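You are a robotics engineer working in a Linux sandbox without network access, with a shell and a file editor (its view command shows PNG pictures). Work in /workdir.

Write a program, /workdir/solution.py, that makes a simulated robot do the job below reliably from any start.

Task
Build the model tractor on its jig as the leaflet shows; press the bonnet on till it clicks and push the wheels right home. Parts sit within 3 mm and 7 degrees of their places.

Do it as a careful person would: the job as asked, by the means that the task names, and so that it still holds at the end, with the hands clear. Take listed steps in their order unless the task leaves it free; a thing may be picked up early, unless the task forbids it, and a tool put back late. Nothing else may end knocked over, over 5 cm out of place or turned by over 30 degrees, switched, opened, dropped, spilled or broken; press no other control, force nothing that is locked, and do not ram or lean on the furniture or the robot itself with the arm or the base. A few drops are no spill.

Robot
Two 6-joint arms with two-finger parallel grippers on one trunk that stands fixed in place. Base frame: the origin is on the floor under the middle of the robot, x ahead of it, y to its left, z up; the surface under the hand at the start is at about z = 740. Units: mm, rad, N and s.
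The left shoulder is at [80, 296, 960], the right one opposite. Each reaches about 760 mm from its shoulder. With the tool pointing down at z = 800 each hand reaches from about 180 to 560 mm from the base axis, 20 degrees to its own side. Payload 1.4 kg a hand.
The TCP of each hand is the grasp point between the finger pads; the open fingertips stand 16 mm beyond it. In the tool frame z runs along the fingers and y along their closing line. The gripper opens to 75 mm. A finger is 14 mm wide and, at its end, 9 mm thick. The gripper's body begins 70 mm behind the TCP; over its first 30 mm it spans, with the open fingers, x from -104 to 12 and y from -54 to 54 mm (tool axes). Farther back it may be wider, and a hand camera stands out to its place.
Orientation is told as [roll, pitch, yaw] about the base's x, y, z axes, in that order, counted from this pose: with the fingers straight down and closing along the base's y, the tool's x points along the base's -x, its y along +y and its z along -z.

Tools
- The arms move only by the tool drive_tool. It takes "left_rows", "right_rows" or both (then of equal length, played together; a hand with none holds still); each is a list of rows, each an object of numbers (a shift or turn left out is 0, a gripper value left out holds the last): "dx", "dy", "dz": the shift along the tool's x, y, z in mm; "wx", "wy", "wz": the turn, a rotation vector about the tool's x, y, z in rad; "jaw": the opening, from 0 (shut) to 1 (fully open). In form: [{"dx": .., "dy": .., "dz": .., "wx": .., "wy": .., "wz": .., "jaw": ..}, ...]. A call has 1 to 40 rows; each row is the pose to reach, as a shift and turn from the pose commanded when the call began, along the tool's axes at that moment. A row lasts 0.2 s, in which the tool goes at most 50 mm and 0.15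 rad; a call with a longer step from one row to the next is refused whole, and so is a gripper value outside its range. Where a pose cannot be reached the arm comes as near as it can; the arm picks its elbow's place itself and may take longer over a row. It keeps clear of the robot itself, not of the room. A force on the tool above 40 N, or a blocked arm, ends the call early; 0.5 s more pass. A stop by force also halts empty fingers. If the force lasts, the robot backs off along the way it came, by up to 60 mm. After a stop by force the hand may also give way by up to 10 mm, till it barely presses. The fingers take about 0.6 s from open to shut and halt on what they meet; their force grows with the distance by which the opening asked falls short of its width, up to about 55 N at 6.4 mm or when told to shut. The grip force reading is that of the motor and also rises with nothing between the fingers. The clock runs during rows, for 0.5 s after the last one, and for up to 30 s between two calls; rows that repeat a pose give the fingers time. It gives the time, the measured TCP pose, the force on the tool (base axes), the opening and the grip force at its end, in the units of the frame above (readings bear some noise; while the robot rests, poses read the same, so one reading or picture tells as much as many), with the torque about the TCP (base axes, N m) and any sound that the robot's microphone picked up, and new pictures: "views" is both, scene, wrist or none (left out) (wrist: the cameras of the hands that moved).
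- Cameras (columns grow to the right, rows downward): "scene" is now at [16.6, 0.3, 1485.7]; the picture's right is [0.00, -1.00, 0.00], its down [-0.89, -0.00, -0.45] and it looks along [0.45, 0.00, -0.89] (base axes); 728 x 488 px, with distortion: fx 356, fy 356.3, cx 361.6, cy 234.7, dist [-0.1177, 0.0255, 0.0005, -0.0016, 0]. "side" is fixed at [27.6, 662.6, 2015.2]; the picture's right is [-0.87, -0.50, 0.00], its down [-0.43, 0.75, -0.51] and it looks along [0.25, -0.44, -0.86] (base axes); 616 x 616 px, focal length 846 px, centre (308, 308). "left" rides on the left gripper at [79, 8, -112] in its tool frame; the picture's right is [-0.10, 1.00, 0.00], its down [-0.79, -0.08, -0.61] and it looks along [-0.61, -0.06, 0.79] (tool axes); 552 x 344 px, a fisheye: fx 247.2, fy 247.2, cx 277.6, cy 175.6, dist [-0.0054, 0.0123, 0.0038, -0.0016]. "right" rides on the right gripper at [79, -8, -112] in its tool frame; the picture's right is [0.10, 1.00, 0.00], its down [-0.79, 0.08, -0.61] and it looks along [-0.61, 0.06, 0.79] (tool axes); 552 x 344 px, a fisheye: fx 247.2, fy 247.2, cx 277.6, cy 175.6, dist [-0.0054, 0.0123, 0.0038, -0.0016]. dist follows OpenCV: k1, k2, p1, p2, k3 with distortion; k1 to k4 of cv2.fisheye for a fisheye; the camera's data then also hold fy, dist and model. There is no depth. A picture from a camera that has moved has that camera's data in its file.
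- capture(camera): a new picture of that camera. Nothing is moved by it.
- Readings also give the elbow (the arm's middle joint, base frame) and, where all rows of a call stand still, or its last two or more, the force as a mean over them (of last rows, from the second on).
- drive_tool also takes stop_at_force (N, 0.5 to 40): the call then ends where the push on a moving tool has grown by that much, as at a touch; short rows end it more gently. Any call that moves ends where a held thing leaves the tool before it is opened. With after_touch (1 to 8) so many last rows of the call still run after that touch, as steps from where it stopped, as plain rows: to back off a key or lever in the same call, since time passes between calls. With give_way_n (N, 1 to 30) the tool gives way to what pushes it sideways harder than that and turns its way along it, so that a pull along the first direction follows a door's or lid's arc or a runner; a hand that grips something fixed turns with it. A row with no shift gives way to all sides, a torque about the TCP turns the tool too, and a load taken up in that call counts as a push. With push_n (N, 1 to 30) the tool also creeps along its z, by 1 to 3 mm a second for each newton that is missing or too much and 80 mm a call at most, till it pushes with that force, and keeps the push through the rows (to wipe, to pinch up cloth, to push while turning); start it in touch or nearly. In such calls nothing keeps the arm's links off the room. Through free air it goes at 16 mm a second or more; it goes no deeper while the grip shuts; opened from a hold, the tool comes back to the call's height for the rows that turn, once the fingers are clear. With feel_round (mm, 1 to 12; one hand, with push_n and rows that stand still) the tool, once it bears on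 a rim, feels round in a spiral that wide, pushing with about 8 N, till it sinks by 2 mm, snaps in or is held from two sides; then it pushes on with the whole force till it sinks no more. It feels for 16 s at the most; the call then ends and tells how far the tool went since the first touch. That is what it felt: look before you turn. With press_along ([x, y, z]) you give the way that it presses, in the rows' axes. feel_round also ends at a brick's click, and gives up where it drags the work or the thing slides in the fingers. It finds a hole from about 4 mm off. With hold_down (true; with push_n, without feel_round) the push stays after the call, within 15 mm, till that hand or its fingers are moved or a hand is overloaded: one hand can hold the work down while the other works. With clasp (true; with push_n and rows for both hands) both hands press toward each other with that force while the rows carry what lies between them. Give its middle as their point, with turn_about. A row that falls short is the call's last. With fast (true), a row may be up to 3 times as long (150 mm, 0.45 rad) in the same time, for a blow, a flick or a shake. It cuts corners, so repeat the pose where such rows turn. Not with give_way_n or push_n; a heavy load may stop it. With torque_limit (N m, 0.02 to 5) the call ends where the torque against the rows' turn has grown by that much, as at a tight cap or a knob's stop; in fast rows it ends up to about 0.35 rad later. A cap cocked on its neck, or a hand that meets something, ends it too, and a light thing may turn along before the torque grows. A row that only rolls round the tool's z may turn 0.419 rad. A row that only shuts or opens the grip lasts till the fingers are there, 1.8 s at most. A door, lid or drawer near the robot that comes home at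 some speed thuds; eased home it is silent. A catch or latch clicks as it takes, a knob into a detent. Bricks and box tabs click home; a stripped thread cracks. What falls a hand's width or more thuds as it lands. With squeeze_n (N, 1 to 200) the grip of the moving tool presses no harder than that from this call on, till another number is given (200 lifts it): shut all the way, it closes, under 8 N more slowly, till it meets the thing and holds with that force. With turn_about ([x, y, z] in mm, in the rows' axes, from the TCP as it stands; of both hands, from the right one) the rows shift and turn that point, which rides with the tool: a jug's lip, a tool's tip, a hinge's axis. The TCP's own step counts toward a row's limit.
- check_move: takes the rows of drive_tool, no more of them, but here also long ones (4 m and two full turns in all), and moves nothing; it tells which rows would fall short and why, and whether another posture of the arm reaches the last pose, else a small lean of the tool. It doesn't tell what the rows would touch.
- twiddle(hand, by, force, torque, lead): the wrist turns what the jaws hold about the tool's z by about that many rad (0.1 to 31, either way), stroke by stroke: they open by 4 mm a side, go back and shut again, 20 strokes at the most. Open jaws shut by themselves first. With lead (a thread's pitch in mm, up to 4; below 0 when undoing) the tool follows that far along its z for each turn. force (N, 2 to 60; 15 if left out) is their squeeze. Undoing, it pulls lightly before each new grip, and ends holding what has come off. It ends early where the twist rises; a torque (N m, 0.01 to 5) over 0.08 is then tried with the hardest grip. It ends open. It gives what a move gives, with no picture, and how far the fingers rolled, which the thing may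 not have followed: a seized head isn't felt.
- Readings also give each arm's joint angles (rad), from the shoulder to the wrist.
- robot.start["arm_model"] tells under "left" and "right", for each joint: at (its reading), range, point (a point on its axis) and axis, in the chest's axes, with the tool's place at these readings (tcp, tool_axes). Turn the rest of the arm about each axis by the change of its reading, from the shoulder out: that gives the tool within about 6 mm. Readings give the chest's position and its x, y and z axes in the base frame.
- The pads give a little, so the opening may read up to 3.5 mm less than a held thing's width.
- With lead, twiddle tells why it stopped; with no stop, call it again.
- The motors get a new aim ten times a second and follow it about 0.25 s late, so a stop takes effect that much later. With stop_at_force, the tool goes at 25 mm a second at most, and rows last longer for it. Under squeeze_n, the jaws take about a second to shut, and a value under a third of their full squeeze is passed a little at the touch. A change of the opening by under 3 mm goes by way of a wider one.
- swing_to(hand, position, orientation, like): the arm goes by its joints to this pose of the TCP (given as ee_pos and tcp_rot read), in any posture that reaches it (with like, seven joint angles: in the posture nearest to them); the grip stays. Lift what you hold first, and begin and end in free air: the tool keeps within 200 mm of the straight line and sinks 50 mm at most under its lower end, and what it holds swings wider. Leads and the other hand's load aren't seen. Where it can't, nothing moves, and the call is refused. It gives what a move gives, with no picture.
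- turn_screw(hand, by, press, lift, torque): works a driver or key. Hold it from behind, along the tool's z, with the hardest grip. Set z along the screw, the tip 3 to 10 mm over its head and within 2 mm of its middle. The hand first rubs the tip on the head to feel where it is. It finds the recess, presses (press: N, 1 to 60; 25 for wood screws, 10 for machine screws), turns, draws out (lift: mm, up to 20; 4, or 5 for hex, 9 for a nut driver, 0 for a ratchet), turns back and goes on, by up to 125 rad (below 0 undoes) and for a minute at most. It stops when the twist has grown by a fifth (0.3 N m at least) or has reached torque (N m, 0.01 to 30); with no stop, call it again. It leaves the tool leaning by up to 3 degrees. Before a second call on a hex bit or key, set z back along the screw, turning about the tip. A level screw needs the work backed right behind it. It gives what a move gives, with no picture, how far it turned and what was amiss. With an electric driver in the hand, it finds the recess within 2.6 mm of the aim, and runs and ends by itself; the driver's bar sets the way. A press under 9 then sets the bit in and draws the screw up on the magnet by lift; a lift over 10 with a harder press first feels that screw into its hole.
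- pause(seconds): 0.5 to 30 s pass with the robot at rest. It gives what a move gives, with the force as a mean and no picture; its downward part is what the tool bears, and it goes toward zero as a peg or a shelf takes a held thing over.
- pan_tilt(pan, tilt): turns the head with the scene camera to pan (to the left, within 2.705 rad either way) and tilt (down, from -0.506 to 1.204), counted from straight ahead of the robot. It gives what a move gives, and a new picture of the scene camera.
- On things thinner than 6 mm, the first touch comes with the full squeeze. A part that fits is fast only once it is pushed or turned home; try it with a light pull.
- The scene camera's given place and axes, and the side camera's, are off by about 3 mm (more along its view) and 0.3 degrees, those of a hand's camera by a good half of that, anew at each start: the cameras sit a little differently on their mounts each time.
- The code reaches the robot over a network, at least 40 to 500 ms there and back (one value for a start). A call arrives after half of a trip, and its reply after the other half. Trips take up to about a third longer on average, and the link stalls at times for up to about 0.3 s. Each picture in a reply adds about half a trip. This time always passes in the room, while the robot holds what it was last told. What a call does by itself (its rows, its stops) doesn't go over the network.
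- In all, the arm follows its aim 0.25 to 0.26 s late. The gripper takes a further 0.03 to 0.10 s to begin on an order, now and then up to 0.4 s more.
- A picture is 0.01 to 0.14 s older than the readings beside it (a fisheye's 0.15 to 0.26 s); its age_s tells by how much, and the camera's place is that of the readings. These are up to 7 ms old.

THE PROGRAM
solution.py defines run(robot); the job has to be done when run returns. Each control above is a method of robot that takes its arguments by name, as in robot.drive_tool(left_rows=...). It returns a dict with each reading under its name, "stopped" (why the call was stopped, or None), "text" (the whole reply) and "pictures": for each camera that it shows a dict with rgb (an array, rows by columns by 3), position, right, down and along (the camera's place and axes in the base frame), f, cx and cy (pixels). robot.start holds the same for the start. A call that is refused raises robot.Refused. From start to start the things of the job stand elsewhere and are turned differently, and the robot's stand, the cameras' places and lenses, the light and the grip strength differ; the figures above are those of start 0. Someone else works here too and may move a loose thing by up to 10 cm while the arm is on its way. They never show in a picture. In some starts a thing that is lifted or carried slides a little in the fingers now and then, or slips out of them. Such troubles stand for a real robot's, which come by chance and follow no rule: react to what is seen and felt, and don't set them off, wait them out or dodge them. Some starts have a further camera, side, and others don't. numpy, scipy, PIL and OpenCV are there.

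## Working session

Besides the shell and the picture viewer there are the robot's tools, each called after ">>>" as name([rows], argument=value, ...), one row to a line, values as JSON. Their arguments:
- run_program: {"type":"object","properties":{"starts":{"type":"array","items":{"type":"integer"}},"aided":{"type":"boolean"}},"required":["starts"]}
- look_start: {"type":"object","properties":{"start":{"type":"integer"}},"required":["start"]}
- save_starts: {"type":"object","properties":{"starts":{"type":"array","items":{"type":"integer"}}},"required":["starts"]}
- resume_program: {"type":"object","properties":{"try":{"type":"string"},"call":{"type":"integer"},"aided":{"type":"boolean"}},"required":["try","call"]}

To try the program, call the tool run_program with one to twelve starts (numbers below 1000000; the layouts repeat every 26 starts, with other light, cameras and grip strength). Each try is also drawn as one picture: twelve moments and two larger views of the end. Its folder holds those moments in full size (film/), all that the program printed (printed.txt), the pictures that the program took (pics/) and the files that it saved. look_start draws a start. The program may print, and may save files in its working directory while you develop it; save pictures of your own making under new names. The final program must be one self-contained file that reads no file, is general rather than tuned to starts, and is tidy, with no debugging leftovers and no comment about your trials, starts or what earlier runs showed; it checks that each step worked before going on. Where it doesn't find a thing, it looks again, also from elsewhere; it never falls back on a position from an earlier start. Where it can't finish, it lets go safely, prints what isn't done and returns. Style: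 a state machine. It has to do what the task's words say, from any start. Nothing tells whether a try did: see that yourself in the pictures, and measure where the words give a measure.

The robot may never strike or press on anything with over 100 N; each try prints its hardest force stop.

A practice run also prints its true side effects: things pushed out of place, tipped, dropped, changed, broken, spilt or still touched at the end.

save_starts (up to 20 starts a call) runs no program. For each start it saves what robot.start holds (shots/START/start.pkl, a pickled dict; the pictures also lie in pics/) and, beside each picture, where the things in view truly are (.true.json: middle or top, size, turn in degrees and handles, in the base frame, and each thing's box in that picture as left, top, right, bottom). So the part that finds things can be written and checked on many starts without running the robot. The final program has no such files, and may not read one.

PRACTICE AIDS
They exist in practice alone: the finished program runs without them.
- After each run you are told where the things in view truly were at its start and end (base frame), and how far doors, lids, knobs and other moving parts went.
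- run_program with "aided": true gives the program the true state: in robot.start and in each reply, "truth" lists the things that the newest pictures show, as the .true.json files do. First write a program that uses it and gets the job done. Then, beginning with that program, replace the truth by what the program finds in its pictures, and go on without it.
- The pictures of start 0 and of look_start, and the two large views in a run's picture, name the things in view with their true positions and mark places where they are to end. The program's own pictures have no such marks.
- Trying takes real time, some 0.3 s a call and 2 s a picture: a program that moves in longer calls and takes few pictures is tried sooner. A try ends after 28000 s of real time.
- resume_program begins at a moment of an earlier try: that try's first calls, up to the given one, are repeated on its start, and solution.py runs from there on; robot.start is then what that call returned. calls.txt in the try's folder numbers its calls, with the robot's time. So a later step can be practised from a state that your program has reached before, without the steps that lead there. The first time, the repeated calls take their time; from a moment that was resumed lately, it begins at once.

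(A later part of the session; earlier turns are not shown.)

```bash
cd /workdir; cat src/70_plan.py src/80_hands.py
```

```text
# ----------------------------------------------------------------------------------------------
# Grasps, and the order of grasps that takes a part from where it is to its slot
# ----------------------------------------------------------------------------------------------
def roof_pinch(degrees, x, line, width, price):
    """A pinch on a mudguard's roof, at some angle from its top."""
    R = spin(EX, degrees)[:3, :3]
    return R @ (x, 0, 48.4 if line is EZ else 45) - 9 * EZ, R @ line, width, price


# Where the pads may meet a part: the point between them, the closing line, the width, and a price.
PINCHES = {
    'engine': [((0, 0, 16), EX, 21.8, 0), ((0, 10, 16), EX, 21.8, 0.3), ((0, 0, 14), EY, 47.6, 0.2)],
    'radiator': [((0, 0, 29), EX, 23.8, 0), ((0, 0, 31), EY, 11.7, 0.2), ((0, 0, 20), EX, 23.8, 0.2),
                 ((0, 0, 9), EY, 11.7, 0.4)],
    'bonnet': [((0, y, 11), EX, 36.2, abs(y) / 50) for y in (0, -18, 18)],
    'exhaust': [((0, 0, 27), EX, 11.6, 0), ((0, 0, 17), EX, 11.6, 0.4)],
    'seat': [((0, -7, 23), EX, 27.1, 0), ((0, -11.5, 31), EY, 4.8, 0.8), ((0, -1, 19), EY, 25.4, 1.0),
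             ((0, 0, 7), EX, 13.7, 0.3), ((0, 0, 7), EY, 13.7, 0.3)],
    'steering wheel': [((0, 0, 9.7), swung(EZ, deg(a), EX), 33.8, 0) for a in (0, 15, 30, 45)],
    'mudguard': [((7.4, 0, 28), EY, 63.8, 0), ((0, 0, 10), EX, 3.6, 0.3)]
    + [roof_pinch(a, 7.4, EX, 18.4, 0.2 + abs(a) / 60) for a in (0, -25, 25)]
    + [roof_pinch(a, 10, EZ, 2.6, 0.4 + abs(a) / 60) for a in (0, -25, 25)],
    'front wheel': [((0, 0, 0), EY, 46.2, 0), ((0, 0, 16), EX, 11.9, 0.2)],
    'rear wheel': [((0, 0, 32), EX, 20.5, 0)],
}
BACK_OFF = 34.0
LIFT = 25.0
SPARE_TO_TAKE, SPARE_TO_LEAVE = 14.0, 8.0
REGRASP_PRICE = 3.0


def open_for(width, spare=SPARE_TO_TAKE):
    return np.minimum(width + spare, FULL_OPENING)


@lru_cache
def grasps(kind):
    """Tool poses in the part's frame that hold it, with their widths and prices."""
    rows = []
    for point, line, width, price in PINCHES[kind]:
        for fingers in swung(line, deg(np.arange(0, 360, 10)), unit(np.cross(line, EY if abs(line[0]) > 0.99 else EX))):
            for y in (line, -line):
                R = np.stack([np.cross(y, fingers), y, fingers], 1)
                rows += [(pose(point - depth * fingers, R), width, price + extra) for depth, extra in ((6, 0), (11, 0.4))]
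    tools, widths, prices = map(np.array, zip(*rows))
    good = Obstacles([(SHAPES[kind], pose())]).distance(hand_bodies(tools, open_for(widths)), 6.0) > 3
    return SimpleNamespace(tools=tools[good], widths=widths[good], prices=prices[good])


def backed(tools, distance=BACK_OFF):
    return tools @ pose(-distance * EZ)


def shortfall(value, good, least):
    return np.where(value < least, np.inf, (np.maximum(good - value, 0) / (good - least)) ** 2)


class Choices:
    """What each grasp costs an arm with a part at some sites, for each turn that leaves the part as it is.

    The prices begin as lower bounds; the room round the hand is checked only at sites that are asked about."""

    def __init__(self, cell, arm, thing, sites, some, way_out, spare, overshoot):
        self.cell, self.arm, self.way_out, self.obstacles = cell, arm, way_out, Obstacles(cell.bodies(thing))
        self.places = sites[:, None] @ symmetries(thing.kind)
        self.some, self.openings = some, open_for(some.widths, spare)
        self.prices = np.full(self.places.shape[:2] + some.widths.shape, np.inf)
        which = np.nonzero(self.places[:, :, 2, :3] @ some.tools[:, :3, 2].T < 0.2)
        tools = self.tools(*which)
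        margin = arm.chain.ik(cell.board @ tools)[1]
        which, tools, margin = tuple(index[margin > 0.07] for index in which), tools[margin > 0.07], margin[margin > 0.07]
        if len(tools):
            passed = np.stack([backed(tools), shifted(tools, way_out), shifted(tools, -overshoot * unit(way_out))])
            margin = np.minimum(margin, arm.chain.ik(cell.board @ passed)[1].min(0))
            ground = ground_distance(corners(hand_bodies(tools, self.openings[which[2]], FINGER, PALM))).min(-1)
            self.prices[which] = (shortfall(margin, 0.2, 0.07) + shortfall(ground, 3.0, -0.5)
                                  + 0.8 * np.maximum(tools[:, 2, 2] + 0.7, 0) + arm.dislike(tools))
        self.exact, self.least = np.isinf(self.prices), self.prices.min(1)

    def tools(self, site, turns, grasp):
        return self.places[site, turns] @ self.some.tools[grasp]

    def best_place(self, site, grasp):
        return self.places[site, self.prices[site, :, grasp].argmin()]

    def check(self, site):
        """Makes the least prices at a site exact; tells whether any was not."""
        prices, exact = self.prices[site], self.exact[site]
        for rounds in count():
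            which = np.nonzero(~exact[prices.argmin(0), np.arange(prices.shape[1])])[0]
            if len(which) == 0:
                self.least[site] = prices.min(0)
                return rounds > 0
            turns = prices[:, which].argmin(0)
            tools, openings = self.tools(site, turns, which), self.openings[which]
            limbs = self.arm.limbs(self.arm.chain.ik(self.cell.board @ tools)[0])
            whole = corners(hand_bodies(tools, openings) + limbs)
            extra = shortfall(furniture_distance(whole, self.cell.board).min(-1), 20, 6)
            extra += shortfall(ground_distance(corners(limbs + [(PALM_HULL, tools)])).min(-1), 15, 5)
            for passed in (tools, backed(tools, BACK_OFF / 2), backed(tools), shifted(tools, self.way_out)):
                good = np.isfinite(extra)
                extra[good] += shortfall(self.obstacles.distance(hand_bodies(passed[good], openings[good]), 6.0), 6.0, 0.5) / 2
            prices[turns, which] += extra
            exact[turns, which] = True


class Meetings:
    """What it costs to pass a part in the air from each grasp of one arm to each grasp of the other."""

    def __init__(self, cell, giver, thing, some):
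        self.cell, self.giver, self.taker, self.some = cell, giver, cell.other(giver), some
        turns = symmetries(thing.kind)
        self.turns = turns[::max(1, len(turns) // 16)]
        self.onward = (self.turns[:, None] @ some.tools).reshape(-1, 4, 4)
        facing = (some.tools[:, :3, 2] @ self.onward[:, :3, 2].T).astype(np.float32)
        self.prices = REGRASP_PRICE + shortfall(-facing, 0.0, -0.5).astype(np.float32)
        self.exact, self.spots = np.isinf(self.prices), {}

    @cached_property
    def held_out(self):
        """Tool poses (base frame) in which the giver can hold a part out between the arms."""
        draw, n = self.cell.random.uniform, 4000
        tools = pose(np.stack([draw(300, 430, n), draw(-90, 90, n), draw(930, 1030, n)], 1),
                     Rotation.random(n, random_state=1).as_matrix())
        tools = tools[(self.giver.chain.ik(tools)[1] > 0.25) & (tools[:, 2, 2] < 0.2)][:250]
        return tools[self.prices_for(self.giver, tools) < 1]

    def prices_for(self, arm, tools):
        margin = np.minimum(*(arm.chain.ik(T)[1] for T in (tools, backed(tools, 50))))
        prices = shortfall(margin, 0.3, 0.1) + 0.5 * np.maximum(tools[..., 2, 2] + 0.5, 0)
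        good = np.isfinite(prices)
        if good.any():
            tools = inv(self.cell.board) @ tools[good]
            pts = corners([(PALM_HULL, tools), (PALM_HULL, backed(tools, 50))])
            prices[good] += (shortfall(furniture_distance(pts, self.cell.board).min(-1), 40, 20) + arm.dislike(tools)
                             + shortfall(pts[..., 2].min(-1), 150, 125))
        return prices

    def check(self, gives, takes):
        """Makes the prices of these pairs of grasps exact."""
        widths = self.some.widths
        for give in np.unique(gives):
            some = takes[gives == give]
            tools, openings = inv(self.some.tools[give]) @ self.onward[some], open_for(widths[some % len(widths)])
            extra = np.zeros(len(some))
            for opening, ours, theirs in ((widths[give], 0, 0), (widths[give], 0, 15), (open_for(widths[give]), 0, 0),
                                          (open_for(widths[give]), 15, 0)):
                good, hand = np.isfinite(extra), Obstacles(hand_bodies(backed(pose(), ours), opening))
                near = hand.distance(hand_bodies(backed(tools[good], theirs), openings[good]), 10.0)
                extra[good] += shortfall(near, 10.0, 4.0) / 3
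            for i in np.nonzero(np.isfinite(extra))[0]:
                prices = self.prices_for(self.taker, self.held_out @ tools[i])
                extra[i] += prices.min()
                self.spots[give, some[i]] = inv(self.cell.board) @ self.held_out[prices.argmin()]
            self.prices[give, some] += extra
            self.exact[give, some] = True


class Plan:
    """The cheapest way for a part into a slot, by at most two changes of grasp; step is what to do first."""

    def __init__(self, cell, thing, slot):
        self.cell, self.thing, self.some = cell, thing, grasps(thing.kind)
        if thing.hand:
            self.some = SimpleNamespace(tools=np.concatenate([[inv(thing.grip)], self.some.tools]),
                                        widths=np.r_[thing.width, self.some.widths], prices=np.r_[np.inf, self.some.prices])
        place, way_out = cell.slot_pose(slot)
        self.fits = self.choices(place[None], way_out * (slot.depth + 15), SPARE_TO_LEAVE, 15)
        self.entry = np.full((2, len(self.some.tools)), np.inf)
        if thing.hand:
            self.entry[cell.arms.index(thing.hand), 0] = 0
        else:
            self.picks = self.choices(thing.place[None])
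            for a, choices in enumerate(self.picks):
                choices.check(0)
                self.entry[a] = choices.least[0] + self.some.prices
        for choices in self.fits:
            choices.check(0)
        self.price, self.step = self.solve(0)
        for _ in range(80 if self.price > REGRASP_PRICE + 0.5 else 0):
            solved = self.solve(2)
            if solved:
                self.price, self.step = solved
                break

    def choices(self, sites, way_out=EZ * LIFT, spare=SPARE_TO_TAKE, overshoot=8.0):
        return [Choices(self.cell, arm, self.thing, sites, self.some, way_out, spare, overshoot) for arm in self.cell.arms]

    @cached_property
    def meetings(self):
        return [Meetings(self.cell, arm, self.thing, self.some) for arm in self.cell.arms]

    @cached_property
    def stations(self):
        """The choices at free spots of the mat, with the part set down in each way; and each such site's price."""
        shape, spots = self.thing.shape, np.mgrid[-85:110:15, -265:270:15, 15:16].reshape(3, -1).T.astype(float)
        room = np.min([other.outside(apply(inv(T), spots)) for other, T in self.cell.bodies(self.thing)], 0)
        room = np.minimum(room - shape.radius, 60) * (beyond_mat(spots) < -shape.radius - 3)
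        spots = [spots[np.argmax(room - size(spots[:, :2] - wish) / 6)] for wish in ((-40, 210), (-80, 0), (20, -150))]
        ways = [(R, steadiness) for steadiness, R in rests(self.thing.kind) if steadiness > 9 and self.thing.kind not in HOLDERS]
        sites = [pose(spot) @ T @ pose(R=R) @ pose(-shape.middle) for spot in spots for R, _ in ways for T in turns_about(EZ, 8)]
        prices = [REGRASP_PRICE + 10 / steadiness for _ in spots for _, steadiness in ways for _ in range(8)]
        return self.choices(set_down(shape, np.array(sites or [pose()]))), np.array(prices or [np.inf])

    def solve(self, changes):
        """The price and the first step; None if a lower bound on the way had to be made exact."""
        arms, some = self.cell.arms, self.some
        values, options = [np.array([choices.least[0] for choices in self.fits])], []
        for _ in range(changes):
            (stations, site_prices), onward = self.stations, values[-1] + some.prices
            from_site = site_prices + np.min([(stations[a].least + onward[a]).min(1) for a in (0, 1)], 0)
            by_site = [choices.least + from_site[:, None] for choices in stations]
            by_hand = [meetings.prices + np.tile(onward[1 - a], len(meetings.turns)).astype(np.float32)
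                       for a, meetings in enumerate(self.meetings)]
            options.append((by_site, by_hand))
            values.append(np.array([np.minimum.reduce([values[0][a], by_site[a].min(0), by_hand[a].min(1)]) for a in (0, 1)]))
        entry, price, steps = self.entry, (self.entry + values[-1]).min(), []
        while np.isfinite(price):
            a, g = np.unravel_index((entry + values[-1]).argmin(), entry.shape)
            if not steps and not self.thing.hand:
                steps.append(SimpleNamespace(kind='take', arm=arms[a], place=self.picks[a].best_place(0, g),
                                             grasp=some.tools[g], width=some.widths[g]))
            if values[0][a, g] <= values.pop()[a, g] if len(values) > 1 else True:
                steps.append(SimpleNamespace(kind='insert', arm=arms[a], place=self.fits[a].best_place(0, g)))
                note('  plan %.1f' % price, *[f'{step.kind}/{step.arm.side}' for step in steps])
                return price, steps[0]
            by_site, by_hand = options.pop()
            if by_site[a][:, g].min() <= by_hand[a][g].min():
                stations, site = self.stations[0], by_site[a][:, g].argmin()
                if any([choices.check(site) for choices in stations]):
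                    return None
                steps.append(SimpleNamespace(kind='put down', arm=arms[a], place=stations[a].best_place(site, g)))
                entry = np.array([choices.least[site] + some.prices for choices in stations])
            else:
                meetings, taken = self.meetings[a], by_hand[a][g].argmin()
                if not meetings.exact[g, taken]:
                    totals = np.where(meetings.exact, np.inf, by_hand[a] + entry[a][:, None].astype(np.float32))
                    rows = np.argsort(totals.min(1))[:4]
                    best = np.argsort(totals[rows], 1)[:, :50]
                    finite = np.isfinite(np.take_along_axis(totals[rows], best, 1))
                    meetings.check(rows[np.nonzero(finite)[0]], best[finite])
                    return None
                steps.append(SimpleNamespace(kind='hand over', arm=arms[a], tool=meetings.spots[g, taken],
                                             grasp=meetings.onward[taken], width=some.widths[taken % len(some.widths)]))
                entry = np.full(entry.shape, np.inf)
                entry[1 - a, taken % len(some.widths)] = 0
        return np.inf, None
# ----------------------------------------------------------------------------------------------
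# What the hands do with a part: take it, and fit it
# ----------------------------------------------------------------------------------------------
def held_leeway(arm, shift):
    """A held part can only slide and turn between the pads."""
    R = np.kron(np.eye(2), arm.tool[:3, :3])
    return R @ leeway((shift, 0.5, shift), (0.3, 1.5 * shift, 0.3)) @ R.T


class Search:
    """Odds for where a hole truly lies, across the way in, from where the pictures put it."""

    STEP = 0.15

    def __init__(self, way_out):
        first = unit(np.cross(way_out, EY))
        a, b = np.mgrid[-22:23, -22:23] * self.STEP
        self.places = a[..., None] * first + b[..., None] * np.cross(way_out, first)
        self.odds = (1 + (a * a + b * b) / 0.6) ** -2.2

    def missed_at(self, place):
        self.odds *= 0.15 + 0.85 / (1 + np.exp(np.minimum((0.55 - size(self.places - place)) / 0.12, 50)))

    @property
    def best(self):
        return self.places.reshape(-1, 3)[ndimage.gaussian_filter(self.odds, 0.55 / self.STEP, mode='constant').argmax()]


class Hands:
    def __init__(self, cell):
        self.cell = cell

    def reach(self, arm, tool, way_out, length, within=2.0):
        """Brings the tool to a pose in free air."""
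        stroke, aim = Stroke(arm, tool, way_out, length), tool
        for attempt in range(3):
            self.cell.strike(stroke, aim)
            miss = gap(arm.tool, tool)
            note('  reach', miss[:3], (arm.chain.ik(arm.command)[0] - arm.links) * 1000, stroke.ways)
            if attempt == 0:
                arm.learn_lags(stroke.ways)
            if size(miss[:3]) < within:
                break
            aim = nudged(aim, miss)
        if size(miss[:3]) > 3 * within:
            raise Setback(f'the {arm.side} hand does not get to its place')

    def take(self, arm, thing, grasp, width):
        cell = self.cell
        cell.travel(arm, arm.links_for(backed(thing.pose @ grasp))[0], open_for(width))
        fit = fit_edges(thing.shape, thing.pose, [cell.look(arm)], cell.bodies(thing), leeway(0.7, 1))
        note('  refit', show(fit.pose, thing.pose), '%.2f' % fit.share)
        thing.place = fit.pose
        tool = thing.pose @ grasp
        self.reach(arm, tool, -tool[:3, 2], BACK_OFF)
        cell.set_jaws(arm, 0)
        cell.look(arm)
        note('  width', arm.opening, width, show(arm.tool, tool))
        between_pads = inv(arm.tool) @ tool
        square = np.r_[0, -between_pads[1, 3], 0, np.cross(between_pads[:3, 1], EY)]
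        thing.grip, thing.hand, thing.width = nudged(between_pads, square) @ inv(grasp), arm, arm.opening
        cell.slide(arm, shifted(arm.tool, EZ * LIFT))

    def measure_grip(self, thing, views, wide):
        """Finds how a held part lies between the fingers."""
        arm, others = thing.hand, self.cell.bodies(thing)
        prior = held_leeway(arm, 2.0 if wide else 0.5)
        down = unit(np.cross(arm.tool[:3, 1], np.cross(-EZ + 0.05 * arm.tool[:3, 2], arm.tool[:3, 1])))
        guesses = shifted(thing.pose, np.outer((0, 2.5, 5, 7.5) if wide else (0,), down))
        fits = [fit_edges(thing.shape, guess, views, others, prior) for guess in guesses]
        fit = max(fits, key=lambda fit: fit.share)
        if wide:
            note('  grip', show(fit.pose, thing.pose), np.array([f.share for f in fits]) * 100, np.sqrt(np.diag(fit.doubt))[:3] * 10, self.cell.robot.file)
        thing.grip = inv(arm.tool) @ fit.pose
        return fit.share

    def seat_of(self, thing, slot):
        """The pose, among those alike, in which a part sits in its slot; and the way out of it."""
        base = self.cell.thing(slot.on).pose
        places = base @ slot.place @ symmetries(thing.kind)
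        return places[apart(places, thing.pose)[1].argmin()], base[:3, :3] @ slot.way_out

    def watch(self, thing, slot, eyes, wide=False):
        """Looks at a held part and at what it goes onto."""
        cell, base = self.cell, self.cell.thing(slot.on)
        views = [cell.look(arm) for arm in eyes]
        base.place = fit_edges(base.shape, base.place, views, cell.bodies(base), leeway(0.5, 0.4)).pose
        share = self.measure_grip(thing, views, wide)
        return share

    def post_observer(self, arm, thing, seat, way_out):
        """Puts the other hand where it sees the part's leading side from a new direction, if it can."""
        cell, tool = self.cell, seat @ inv(thing.grip)
        skin = apply(thing.pose, thing.shape.skin)
        leading = skin[np.argsort(skin @ way_out)[:len(skin) // 2]]
        own = unit(leading.mean(0) - apply(arm.tool, arm.mount[:3, 3]))
        swept = [body for T in (tool, backed(tool)) for body in hand_bodies(T, arm.opening) + arm.limbs(arm.links_for(T)[0])]
        try:
            cell.go_to_see([cell.other(arm)], leading[::len(leading) // 25], cell.bodies(thing),
                           lambda d: 2 * np.abs(d @ own) + 1.5 * (d @ way_out) ** 2, 150, 330, swept)
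        except Setback:
            return [arm]
        return [arm, cell.other(arm)]

    def fit(self, arm, thing, slot, seat):
        cell = self.cell
        way_out = self.seat_of(thing, slot)[1]
        cell.travel(arm, arm.links_for(shifted(seat, way_out * (slot.depth + 20)) @ inv(thing.grip))[0])
        eyes = self.post_observer(arm, thing, seat, way_out)
        self.watch(thing, slot, eyes, wide=True)

        def held_at(height, aside=0.0):
            return shifted(self.seat_of(thing, slot)[0], way_out * (slot.depth + height) + aside)

        def height_and_aside():
            off = apply(thing.pose, slot.tip) - apply(held_at(0), slot.tip)
            return off @ way_out, off - way_out * (off @ way_out)

        aim = held_at(5)
        stroke, search = Stroke(arm, aim @ inv(thing.grip), way_out, 16), Search(way_out)
        cell.strike(stroke, stroke.goal)
        arm.learn_lags(stroke.ways)
        share = self.watch(thing, slot, eyes)
        bias = gap(stroke.goal, arm.tool)
        note('  hover', show(thing.pose, held_at(0)), '%.2f' % share, bias[:3], 'base', show(cell.chassis.pose))
        for count in range(2, 22):
            aim = nudged(held_at(-3.5, search.best) @ inv(thing.grip), -bias)
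            reply = cell.strike(stroke, aim)
            share = self.watch(thing, slot, eyes)
            height, aside = height_and_aside()
            note('  peck', search.best, show(thing.pose, held_at(0)), '%.1f' % height, aside, '%.2f' % share, reply[arm.side + '_force'], cell.robot.file)
            miss = gap(aim, arm.tool)[:3] - bias[:3]
            bias[:3] += (miss - way_out * (miss @ way_out)) / min(count, 3)
            if height < -1.8:
                break
            search.missed_at(aside)
        else:
            raise Setback('it does not go in')
        self.push_home(arm, thing, slot, eyes)

    def push_home(self, arm, thing, slot, eyes):
        cell = self.cell
        seat, way_out = self.seat_of(thing, slot)
        reply = cell.press(arm, seat @ inv(thing.grip), apply(thing.pose, slot.tip), -way_out * slot.force)
        share = self.watch(thing, slot, eyes)
        note('  pressed', show(thing.pose, seat), '%.2f' % share, reply[arm.side + '_force'], first(reply['text']), 'base', show(cell.chassis.pose), cell.robot.file)
        self.eyes = eyes

    def let_go(self, arm, thing):
        cell = self.cell
        cell.ease(arm)
        thing.place, thing.hand = thing.pose, None
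        cell.set_jaws(arm, open_for(thing.width + 1.5))
        cell.slide(arm, backed(arm.tool))
```

```bash
cd /workdir; cat src/45_models.py src/50_sight.py dev/hooks.py dev/mk.py
```

```text
# ----------------------------------------------------------------------------------------------
# Models (mm). The chassis lies in the board frame; each part has its axes as on the tractor.
# ----------------------------------------------------------------------------------------------
TABLE_Z, TABLE_FRONT = -10.0, -174.0
MIRROR_Y = np.diag([1.0, -1.0, 1.0, 1.0])

CHASSIS = Shape(
    box(pm(14.9), (10.2, 93.7), (38.4, 45.4), 'grey') + box(pm(14.8), (-75.6, 10.2), (38.4, 63.3), 'grey')
    + box(pm(14.85), (-0.6, 8.7), (63.3, 85.6), 'grey') + box(pm(33.7), pm(4.7, 70.05), (27.6, 37.4), 'grey')
    + pocket(0, 80.9, 12.9, 7.0, 1.5, (45.4, 51.5), 'grey') + pocket(0, 39.8, 12.1, 25.2, 1.5, (45.4, 50.6), 'grey')
    + pocket(0, -56, 7.8, 7.8, 1.6, (63.3, 72.6), 'grey') + box(pm(6.8), (-93.9, -75.6), (39.5, 42.7), 'black')
    + rod(2, (0, -16), 4.7, (63.3, 93.7), 'black', 12) + rod(2, (0, -16), 2.8, (93.7, 105.2), 'black', 12)
    + both_sides(box((14.8, 35.7), pm(11.6, -55), (41.7, 58.4), 'grey')
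                 + pocket(28, -55, 2.45, 9.5, 2.2, (58.4, 68.6), 'grey')
                 + box((14.8, 31.8), (-42.6, -4.1), (41.5, 43.5), 'black')
                 + rod(0, (-55, 49.7), 3.5, (35.7, 60), 'steel', 12)
                 + rod(0, (70, 31.7), 2.4, (33.7, 50.1), 'steel', 12)), 2.5)
JIG = Shape(box(pm(11.9), (94.7, 100.8), (0, 43.8), 'wood') + box(pm(14), (44.1, 58), (0, 38), 'wood')
            + box(pm(14), (-70, -50), (0, 38), 'wood')
            + both_sides(box((15.5, 20.9), (44.1, 58), (0, 43.7), 'wood')
                         + box((15.5, 20.9), (-1.8, 7.9), (0, 43.6), 'wood')
                         + box((8.1, 17.8), (-82.9, -76.6), (0, 47.8), 'wood')), 3)
HOLDERS = {'exhaust': [(55, 160, 0)], 'front wheel': [(135, -135, 24.2), (135, -230, 24.2)],
           'rear wheel': [(-80, -190, 41), (20, -250, 41)]}
FIXTURES = [(JIG, pose()), (Shape(rod(2, (0, 0), 7.7, (0, 7.6), 'wood', 12)), pose(HOLDERS['exhaust'][0]))]
FIXTURES += [(Shape(pocket(0, 0, *half, 4, (0, height), 'wood')), pose((x, y, 0)))
             for half, height, places in (((2.7, 9.8), 8, [(145, 110, 0), (145, 5, 0)]),
                                          ((7.5, 16), 5.5, HOLDERS['front wheel']),
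                                          ((12, 27.5), 6, HOLDERS['rear wheel'])) for x, y, _ in places]


def bonnet_solids():
    roof = [(s * x, z) for x, z in ((18.1, 15.7), (15.4, 19.3), (9, 21.6), (3, 22.3)) for s in (-1, 1)]
    top = [(x, y, z) for x, z in roof for y in (-45.9, 42.3)] + [(x, 46.1, 9.9 + 0.37 * z) for x, z in roof]
    top += [(x, y, 14.7) for x in pm(18.1) for y in (-45.9, 46.1)]
    return ([(np.array(top), 'red')] + both_sides(box((16.4, 18.1), (-45.9, 46.1), (0, 14.7), 'red'))
            + box(pm(16.4), (44.1, 46.1), (4.2, 14.7), 'red') + rod(2, (0, -28.8), 3.2, (21.5, 23.7), 'steel', 12)
            + rod(2, (0, 17.1), 6.4, (21.5, 31.6), 'black', 16) + rod(2, (0, 17.1), 3.3, (30, 31.62), 'hole', 12))


def steering_solids():
    a, b = np.arange(21) * np.pi / 10, (np.arange(6) + 0.5) * np.pi / 3
    r, z = 15.3 + 1.6 * np.cos(b), 9.7 + 1.6 * np.sin(b)
    spoke = box(pm(1.3), (-14.2, -6), (9, 10.4), 'steel')
    return (rod(2, (0, 0), 6.3, (0, 11.75), 'black', 16) + rod(2, (0, 0), 3.3, (-0.02, 11.77), 'hole', 12)
            + loft([np.stack([r * np.cos(t), r * np.sin(t), z], 1) for t in a], 'black')
            + [solid for k in (0, 120, 240) for solid in moved(spoke, spin(EZ, k))])


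def mudguard_solids():
    def arc(radius):
        a = np.linspace(-0.7, 0.7, 9)
        return np.stack([radius * np.sin(a), radius * np.cos(a) - 9], 1)

    roof = [[(x, *p) for x in (-1.8, 16.6) for p in pair] for pair in zip(arc(47.3), arc(49.55))]
    return (box(pm(1.85), pm(8.85), (0, 10.4), 'red') + loft(roof, 'red')
            + prism(0, [(-11.9, 10.4), (11.9, 10.4), *arc(48.5)], pm(1.75), 'red'))


def wheel_solids(radius, half, rim, boss, boss_half, bore):
    return (rod(0, (0, 0), radius, pm(half), 'black', 28) + rod(0, (0, 0), rim, pm(half + 0.2), 'cream', 24)
            + rod(0, (0, 0), boss, pm(boss_half), 'cream', 12) + rod(0, (0, 0), bore, pm(boss_half + 0.02), 'hole', 12))


SHAPES = {
    'chassis': CHASSIS,
    'radiator': Shape(box(pm(11.9), pm(5.85), (0, 39.4), 'black') + box(pm(10.4), pm(5.87), (7, 38), 'grille')),
    'engine': Shape(box(pm(10.9), pm(23.8), (0, 21.2), 'green') + box(pm(6.7), pm(21), (21.2, 30.2), 'steel')
                    + [solid for y in (-15, -5, 5, 15) for solid in rod(0, (y, 15), 2, pm(10.92), 'black', 8)]),
    'bonnet': Shape(bonnet_solids(), 2),
    'exhaust': Shape(rod(2, (0, 0), 2.9, (0, 9.7), 'steel', 12) + rod(2, (0, 0), 5.8, (9.7, 33.4), 'steel', 16)
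                     + rod(2, (0, 0), 2.35, (33.4, 51.7), 'black', 12), 1.2),
    'seat': Shape(box(pm(6.85), pm(6.85), (0, 15.3), 'black') + box(pm(13.55), (-12.3, 11.7), (15.3, 18.3), 'yellow')
                  + prism(0, [(-13.7, 18.3), (-9.4, 18.3), (-14.5, 36.5), (-9.4, 36.7)], pm(13.3), 'yellow')),
    'steering wheel': Shape(steering_solids()),
    'mudguard': Shape(mudguard_solids()),
    'front wheel': Shape(wheel_solids(23.1, 5.75, 15.3, 7.3, 6.45, 3.1)),
    'rear wheel': Shape(wheel_solids(41.2, 10.05, 26.7, 7.5, 10.9, 4.1), 2.5),
}

FINGER_SOLIDS = loft([[(x, y, z) for x in (back, 5.9) for y in (inner, outer)] for z, back, inner, outer in (
    (14.5, -5.4, -0.1, 2.4), (2.4, -17, 0, 4.25), (-17.6, -34.2, 1.1, 8.9), (-34.6, -50, 2.2, 16.7),
    (-55.6, -76, 4.1, 24.5), (-64, -76, 4.1, 24.5))], 'robot')
PALM_SOLIDS = (box((-104, 8), pm(47), (-100, -63), 'robot') + rod(2, (-44, 0), 30, (-200, -100), 'robot', 8)
               + box((-102, -70), pm(30), (-114, -100), 'robot'))
FINGER = Shape(FINGER_SOLIDS + box((-102, -76), (4, 25), (-64, -54), 'robot'), 2.5)
PALM = Shape(PALM_SOLIDS)
FINGER_HULL = Shape(FINGER.solids + box(pm(7), (0, 9), (-20, 16), 'robot'))
PALM_HULL = Shape(PALM_SOLIDS + box((-10, 62), pm(14), (-122, -104), 'robot')
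                  + box((62, 102), pm(24), (-136, -94), 'robot'))
LIMB = Shape([(46 * unit(box(pm(1), pm(1), pm(1), '')[0][0].tolist() + [*np.eye(3), *-np.eye(3)]), 'robot')])


def finger_poses(tool, opening):
    finger = pose(np.multiply.outer(opening, EY / 2))
    return [tool @ finger, tool @ MIRROR_Y @ finger]
# ----------------------------------------------------------------------------------------------
# Pictures, and fitting a shape's edges to them. A body is a pair of a shape and its pose.
# ----------------------------------------------------------------------------------------------
MAT_COLOUR = np.array([85.0, 122.0, 158.0])

# With the white balance set by the mat: the ends and the width of each paint's streak of chroma, and its brightness.
PAINTS = {
    'mat': (-0.245 - 0.135j, -0.30 - 0.165j, 0.015, 35, 180),
    'line': (-0.25 - 0.14j, 0j, 0.015, 120, 300),
    'table': (0.035 + 0.028j, 0.08 + 0.065j, 0.012, 110, 300),
    'floor': (0j, 0.22 + 0.09j, 0.03, 0, 130),
    'wood': (0.1 + 0.07j, 0.3 + 0.2j, 0.03, 18, 200),
    'red': (0.24 + 0.01j, 1.05 + 0.03j, 0.05, 20, 230),
    'yellow': (0.2 + 0.26j, 0.58 + 0.44j, 0.06, 45, 240),
    'green': (-0.04 + 0.085j, -0.19 + 0.01j, 0.03, 16, 130),
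    'cream': (-0.02 + 0.03j, 0.16 + 0.16j, 0.03, 55, 240),
    'black': (-0.15 - 0.09j, 0.04 + 0.03j, 0.02, 0, 100),
    'grille': (-0.18 - 0.11j, 0.07 + 0.05j, 0.02, 0, 150),
    'grey': (-0.07 - 0.04j, 0.02 + 0.02j, 0.015, 45, 300),
    'steel': (-0.19 - 0.11j, 0.08 + 0.05j, 0.02, 55, 400),
}
PAINTS['hole'] = PAINTS['robot'] = PAINTS['black']


def likeness(colours, paint):
    """How well colours suit a paint, from 0 to 1."""
    start, end, width, dark, light = PAINTS[paint]
    level = colours.mean(-1) + 10
    along = (colours @ np.exp(2j * np.pi / 3 * np.arange(3)) / (1.5 * level) - start) * abs(end - start) / (end - start)
    off = np.maximum(np.abs(along - np.clip(along.real, 0, abs(end - start))) - width, 0) / (0.012 + 0.9 / level)
    beyond = np.log(level / np.clip(level, dark + 10, light + 10)) / 0.12
    return np.exp(-0.5 * np.minimum(off ** 2 + beyond ** 2, 50))


def reach_along(bodies, eye, dirs):
    """How far each ray from the eye gets before it meets one of the bodies."""
    reach = np.full(len(dirs), np.inf)
    for shape, T in bodies:
        reach = np.minimum(reach, shape.hits(apply(inv(T), eye), dirs @ T[:3, :3])[0])
    return reach


def in_frame(lens, pts, border):
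    """Pixels of points given in camera axes, and whether the picture holds them."""
    uv = lens.project(pts)
    inside = (uv > border).all(-1) & (uv < (lens.width - border, lens.height - border)).all(-1) & (pts[..., 2] > 0)
    return uv, inside & (size(uv - lens.c) < (268 - border if lens.fisheye else 380))


def white_balance(rgb, otherwise):
    mat = rgb[::2, ::2][mat_mask(rgb)[::2, ::2]]
    return MAT_COLOUR / np.median(mat, 0) if len(mat) > 1000 else otherwise


class View:
    """A picture, the pose of its camera, and the bodies of the robot as they were then."""

    def __init__(self, picture, cam, robot, balance, trust=1.0):
        self.rgb, self.lens, self.cam, self.robot = picture['rgb'], Lens(picture), cam, robot
        self.balance, self.trust, self.eye = balance, trust, cam[:3, 3]

    def pixels(self, pts, border=4):
        return in_frame(self.lens, apply(inv(self.cam), pts), border)

    def sees(self, pts, others):
        d = pts - self.eye
        return self.pixels(pts)[1] & (reach_along([*self.robot, *others], self.eye, unit(d)) > size(d) - 1)

    def colours(self, uv):
        """Balanced colours at a grid of pixels."""
        found = cv2.remap(self.rgb, uv.astype(np.float32), None, cv2.INTER_CUBIC, borderMode=cv2.BORDER_REPLICATE)
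        return found * self.balance

    def steps(self, uv, normals, span, sides):
        """Places (px along each normal) and odds of the likeliest steps in colour between the paints of two sides."""
        ts = np.arange(-span - 1.5, span + 1.51, 0.5)
        at, along = uv[:, None] + normals[:, None] * ts[:, None], (normals[:, ::-1] * [0.8, -0.8])[:, None]
        profile = sum(self.colours(at + k * along) for k in (-1, 0, 1)) / 3
        tone = 14 * np.sqrt(profile + 25)
        slope = size(tone[:, 2:] - tone[:, :-2])
        before, here, after = slope[:, 1:-3], slope[:, 2:-2], slope[:, 3:-1]
        places = ts[3:-3] + 0.25 * (before - after) / np.minimum(before - 2 * here + after, -1e-6)
        odds = np.clip((here - 3.5) / 24, 0, 1) * (here > before) * (here >= after)
        for paints, facing, colours in zip(sides, sides[::-1], (profile[:, :-6], profile[:, 6:])):
            for paint in set(paints) | set(facing) - {''}:
                if paint:
                    mine, beside = paints == paint, (paints == '') & (facing == paint)
                    odds[mine] *= 0.15 + 0.85 * likeness(colours[mine], paint)
                    odds[beside] *= 1 - 0.75 * likeness(colours[beside], paint)
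        best = np.argsort(-odds, 1)[:, :4]
        return np.take_along_axis(places, best, 1), np.take_along_axis(odds, best, 1)

    def trace(self, shape, T, others, doubt):
        """For the edges that show: slopes (px) for a nudge of the pose, steps found within doubt (mm), and weights."""
        edges, eye = shape.edges, apply(inv(T), self.eye)
        d = edges.p - eye
        a, b = (edges.n1 * unit(d)).sum(1), (edges.n2 * unit(d)).sum(1)
        some = np.nonzero((a * b < 0) | (edges.sharp & (np.maximum(a, b) < -0.12)))[0]
        some = some[self.sees(apply(T, edges.p[some]), others)]
        some = some[shape.hits(eye, unit(d[some]))[0] > size(d[some]) - 0.8]
        if len(some) < 4:
            return np.zeros((0, 6)), np.zeros((0, 4)), np.zeros((0, 4)), np.zeros(0)
        pts = apply(T, edges.p[some])
        uv = self.pixels(pts)[0]
        slopes = np.stack([self.pixels(pts + 0.01 * e)[0] - uv for e in np.eye(3)], -1) * 100
        along = np.einsum('nij,nj->ni', slopes, edges.t[some] @ T[:3, :3].T)
        normals = unit(along)[:, ::-1] * [1, -1]
        J = np.einsum('ni,nij->nj', normals, slopes)
        aside = (1.5 * J / (J * J).sum(1, keepdims=True)) @ T[:3, :3]
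        sides = [shape.paints_met(eye, d[some] + k * aside) for k in (-1, 1)]
        span = np.clip(np.ceil(doubt * np.median(size(J))), 3, 16)
        weights = np.minimum(size(along) * shape.spacing / 2, 1) * np.where(sides[0] == sides[1], 0.5, 1)
        weights *= np.where((np.array(shape.paints)[edges.solid[some]] == 'steel') & edges.sharp[some], 0.3, 1)
        return np.hstack([J, np.cross(pts - T[:3, 3], J)]), *self.steps(uv, normals, span, sides), weights


def leeway(shift, degrees):
    """The information that stands for so much doubt about a pose."""
    return np.diag(np.r_[np.broadcast_to(shift, 3), deg(np.broadcast_to(degrees, 3))] ** -2.0)


SCATTER = np.random.default_rng(0).normal(size=(24, 6)) * (np.arange(24) > 0)[:, None]


def fit_edges(shape, guess, views, others, prior):
    """The pose near a guess that suits the views, with its covariance and the share of its edges found."""
    spread = np.linalg.cholesky(np.linalg.inv(prior))
    T, nudges = guess, SCATTER @ spread.T
    wide = 2.5 * (size(spread[:3]).max() + shape.radius * size(spread[3:]).max() / 2)
    for doubt, widths in ((wide, (2.5, 2.0, 1.5, 1.2, 1.0, 1.0)), (0, (1.2, 1.0, 0.8, 0.8))):
        traces = [view.trace(shape, T, others, doubt) for view in views]
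        J, places, odds, lengths = map(np.concatenate, zip(*traces))
        weights = np.concatenate([trace[3] * view.trust / (1 + trace[3].sum() / 60) for view, trace in zip(views, traces)])
        squares = (J[:, :, None] * J[:, None]).reshape(-1, 36)
        for width in widths:
            misses = places - (nudges @ J.T)[..., None]
            near = odds * np.exp(-0.5 * np.minimum((misses / width) ** 2, 50))
            total, off = near.sum(-1), gap(T, guess) - nudges
            share = weights / (total + 0.15) / width ** 2
            H = prior + ((share * total) @ squares).reshape(-1, 6, 6)
            pull = (share * (near * misses).sum(-1)) @ J + off @ prior
            nudges = nudges + 1.3 * np.linalg.solve(H, pull[..., None])[..., 0]
        best = np.argmax(np.log(total + 0.15) @ weights - ((off @ prior) * off).sum(1) / 2)
        T, nudges = nudged(T, nudges[best]), np.zeros((1, 6))
    return SimpleNamespace(pose=T, doubt=np.linalg.inv(H[0]), length=lengths.sum(),
                           share=(total[0] / (total[0] + 0.15)) @ lengths / (lengths.sum() + 1e-9))
# ---- development hooks (never in the final file) ----
import pickle, glob, os, time, json
np.set_printoptions(precision=1, suppress=True, linewidth=170)
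NAMES={'engine block':'engine','radiator':'radiator','exhaust stack':'exhaust','steering wheel':'steering wheel','tractor seat':'seat','mudguard':'mudguard','big rear wheel':'rear wheel','small front wheel':'front wheel','bonnet':'bonnet','tractor chassis':'chassis'}
CENTRE={'bonnet':(0,0,16),'seat':(0,-0.8,19),'mudguard':(7,0,20.2),'engine':(0,0,15),'radiator':(0,0,20),'steering wheel':(0,0,6),'exhaust':(0,0,26),'front wheel':(0,0,0),'rear wheel':(0,0,0),'chassis':(0,0,66)}
def from_truth(t,B):
    kind=NAMES[t['name']]; R=spin(EZ,t['yaw']+90)
    if t.get('tilt',0)>45:
        if kind in('mudguard','engine'): R=R@spin(EY,-90 if abs(t['tilt']-90)<20 or kind=='engine' else 60)
        if kind=='radiator': R=R@spin(EX,90)
        if kind=='seat': R=R@spin(EX,69)
    return kind,pose(np.array(t['centre'])-B[:3,3])@R@pose(-np.array(CENTRE[kind],float))
_files={}
class Spy:
    def __init__(self,robot,count=0): self.__dict__.update(robot=robot,count=count,start=robot.start,Refused=robot.Refused,last=robot.start,truth=robot.start.get('truth'),file=None)
    def __getattr__(self,name):
        f=getattr(self.robot,name)
        def call(**k):
            self.count+=1; r=f(**k); self.last=r
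            if r.get('truth'): self.truth=r['truth']
            for cam,p in (r.get('pictures') or {}).items():
                fs=sorted(glob.glob(f'pics/*_{cam}.png'),key=lambda f:int(f[5:].split('_')[0]))
                if fs: _files[id(p['rgb'])]=(p['rgb'],os.path.abspath(fs[-1])); self.file=fs[-1]
            for key in list(_files)[:-80]: del _files[key]
            return r
        return call
def _shapes():
    d={k:v for k,v in globals().items() if isinstance(v,Shape)}; d.update({'S'+k:v for k,v in SHAPES.items()}); d.update({'F%d'%i:f[0] for i,f in enumerate(FIXTURES)}); d.update({'slot%d'%i:s for i,s in enumerate(SLOTS)}); return d
def snap(name,obj,spy):
    ids={id(v):k for k,v in _shapes().items()}
    class P(pickle.Pickler):
        def persistent_id(self,o):
            if o is spy: return ('robot',)
            if isinstance(o,type) and globals().get(o.__name__) is o and o.__module__==Shape.__module__: return ('class',o.__name__)
            if id(o) in ids: return ('shape',ids[id(o)])
            if isinstance(o,np.ndarray) and id(o) in _files: return ('rgb',_files[id(o)][1])
    with open(f'snap_{spy.count:04d}_{name}.pkl'.replace(' ',''),'wb') as f: P(f).dump(obj)
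def unsnap(path,spy=None):
    sh=_shapes()
    class U(pickle.Unpickler):
        def persistent_load(self,k):
            if k[0]=='robot': return spy
            if k[0]=='class': return globals()[k[1]]
            if k[0]=='shape': return sh[k[1]]
            rgb=cv2.imread(k[1])[:,:,::-1].copy(); _files[id(rgb)]=(rgb,k[1]); return rgb
    path=sorted(glob.glob(path))[-1]
    if spy: spy.count=int(os.path.basename(path).split('_')[1])
    return U(open(path,'rb')).load()
def show(T,ref=None):
    d=gap(np.eye(4),T if ref is None else inv(ref)@T); return '(%.1f %.1f %.1f|%.1f %.1f %.1f)'%(*d[:3],*np.degrees(d[3:]))
def first(text): return ' | '.join(l for l in text.split('\n') if not l.startswith(('left_','right_','t:','chest','head')) and 'joints allow' not in l)
def note(*a): print(*a,flush=True)
"""usage: mk.py [exp.py]  -> writes solution.py from src/*.py (+ the experiment, which overrides run)"""
import glob,sys
src='\n\n'.join(open(f).read().rstrip('\n')+'\n' for f in sorted(glob.glob('/workdir/src/*.py')))
for f in sys.argv[1:]: src+='\n\n'+open(f).read()
compile(src,'solution.py','exec')
open('/workdir/solution.py','w').write(src); print(len(src.splitlines()),'lines')
```

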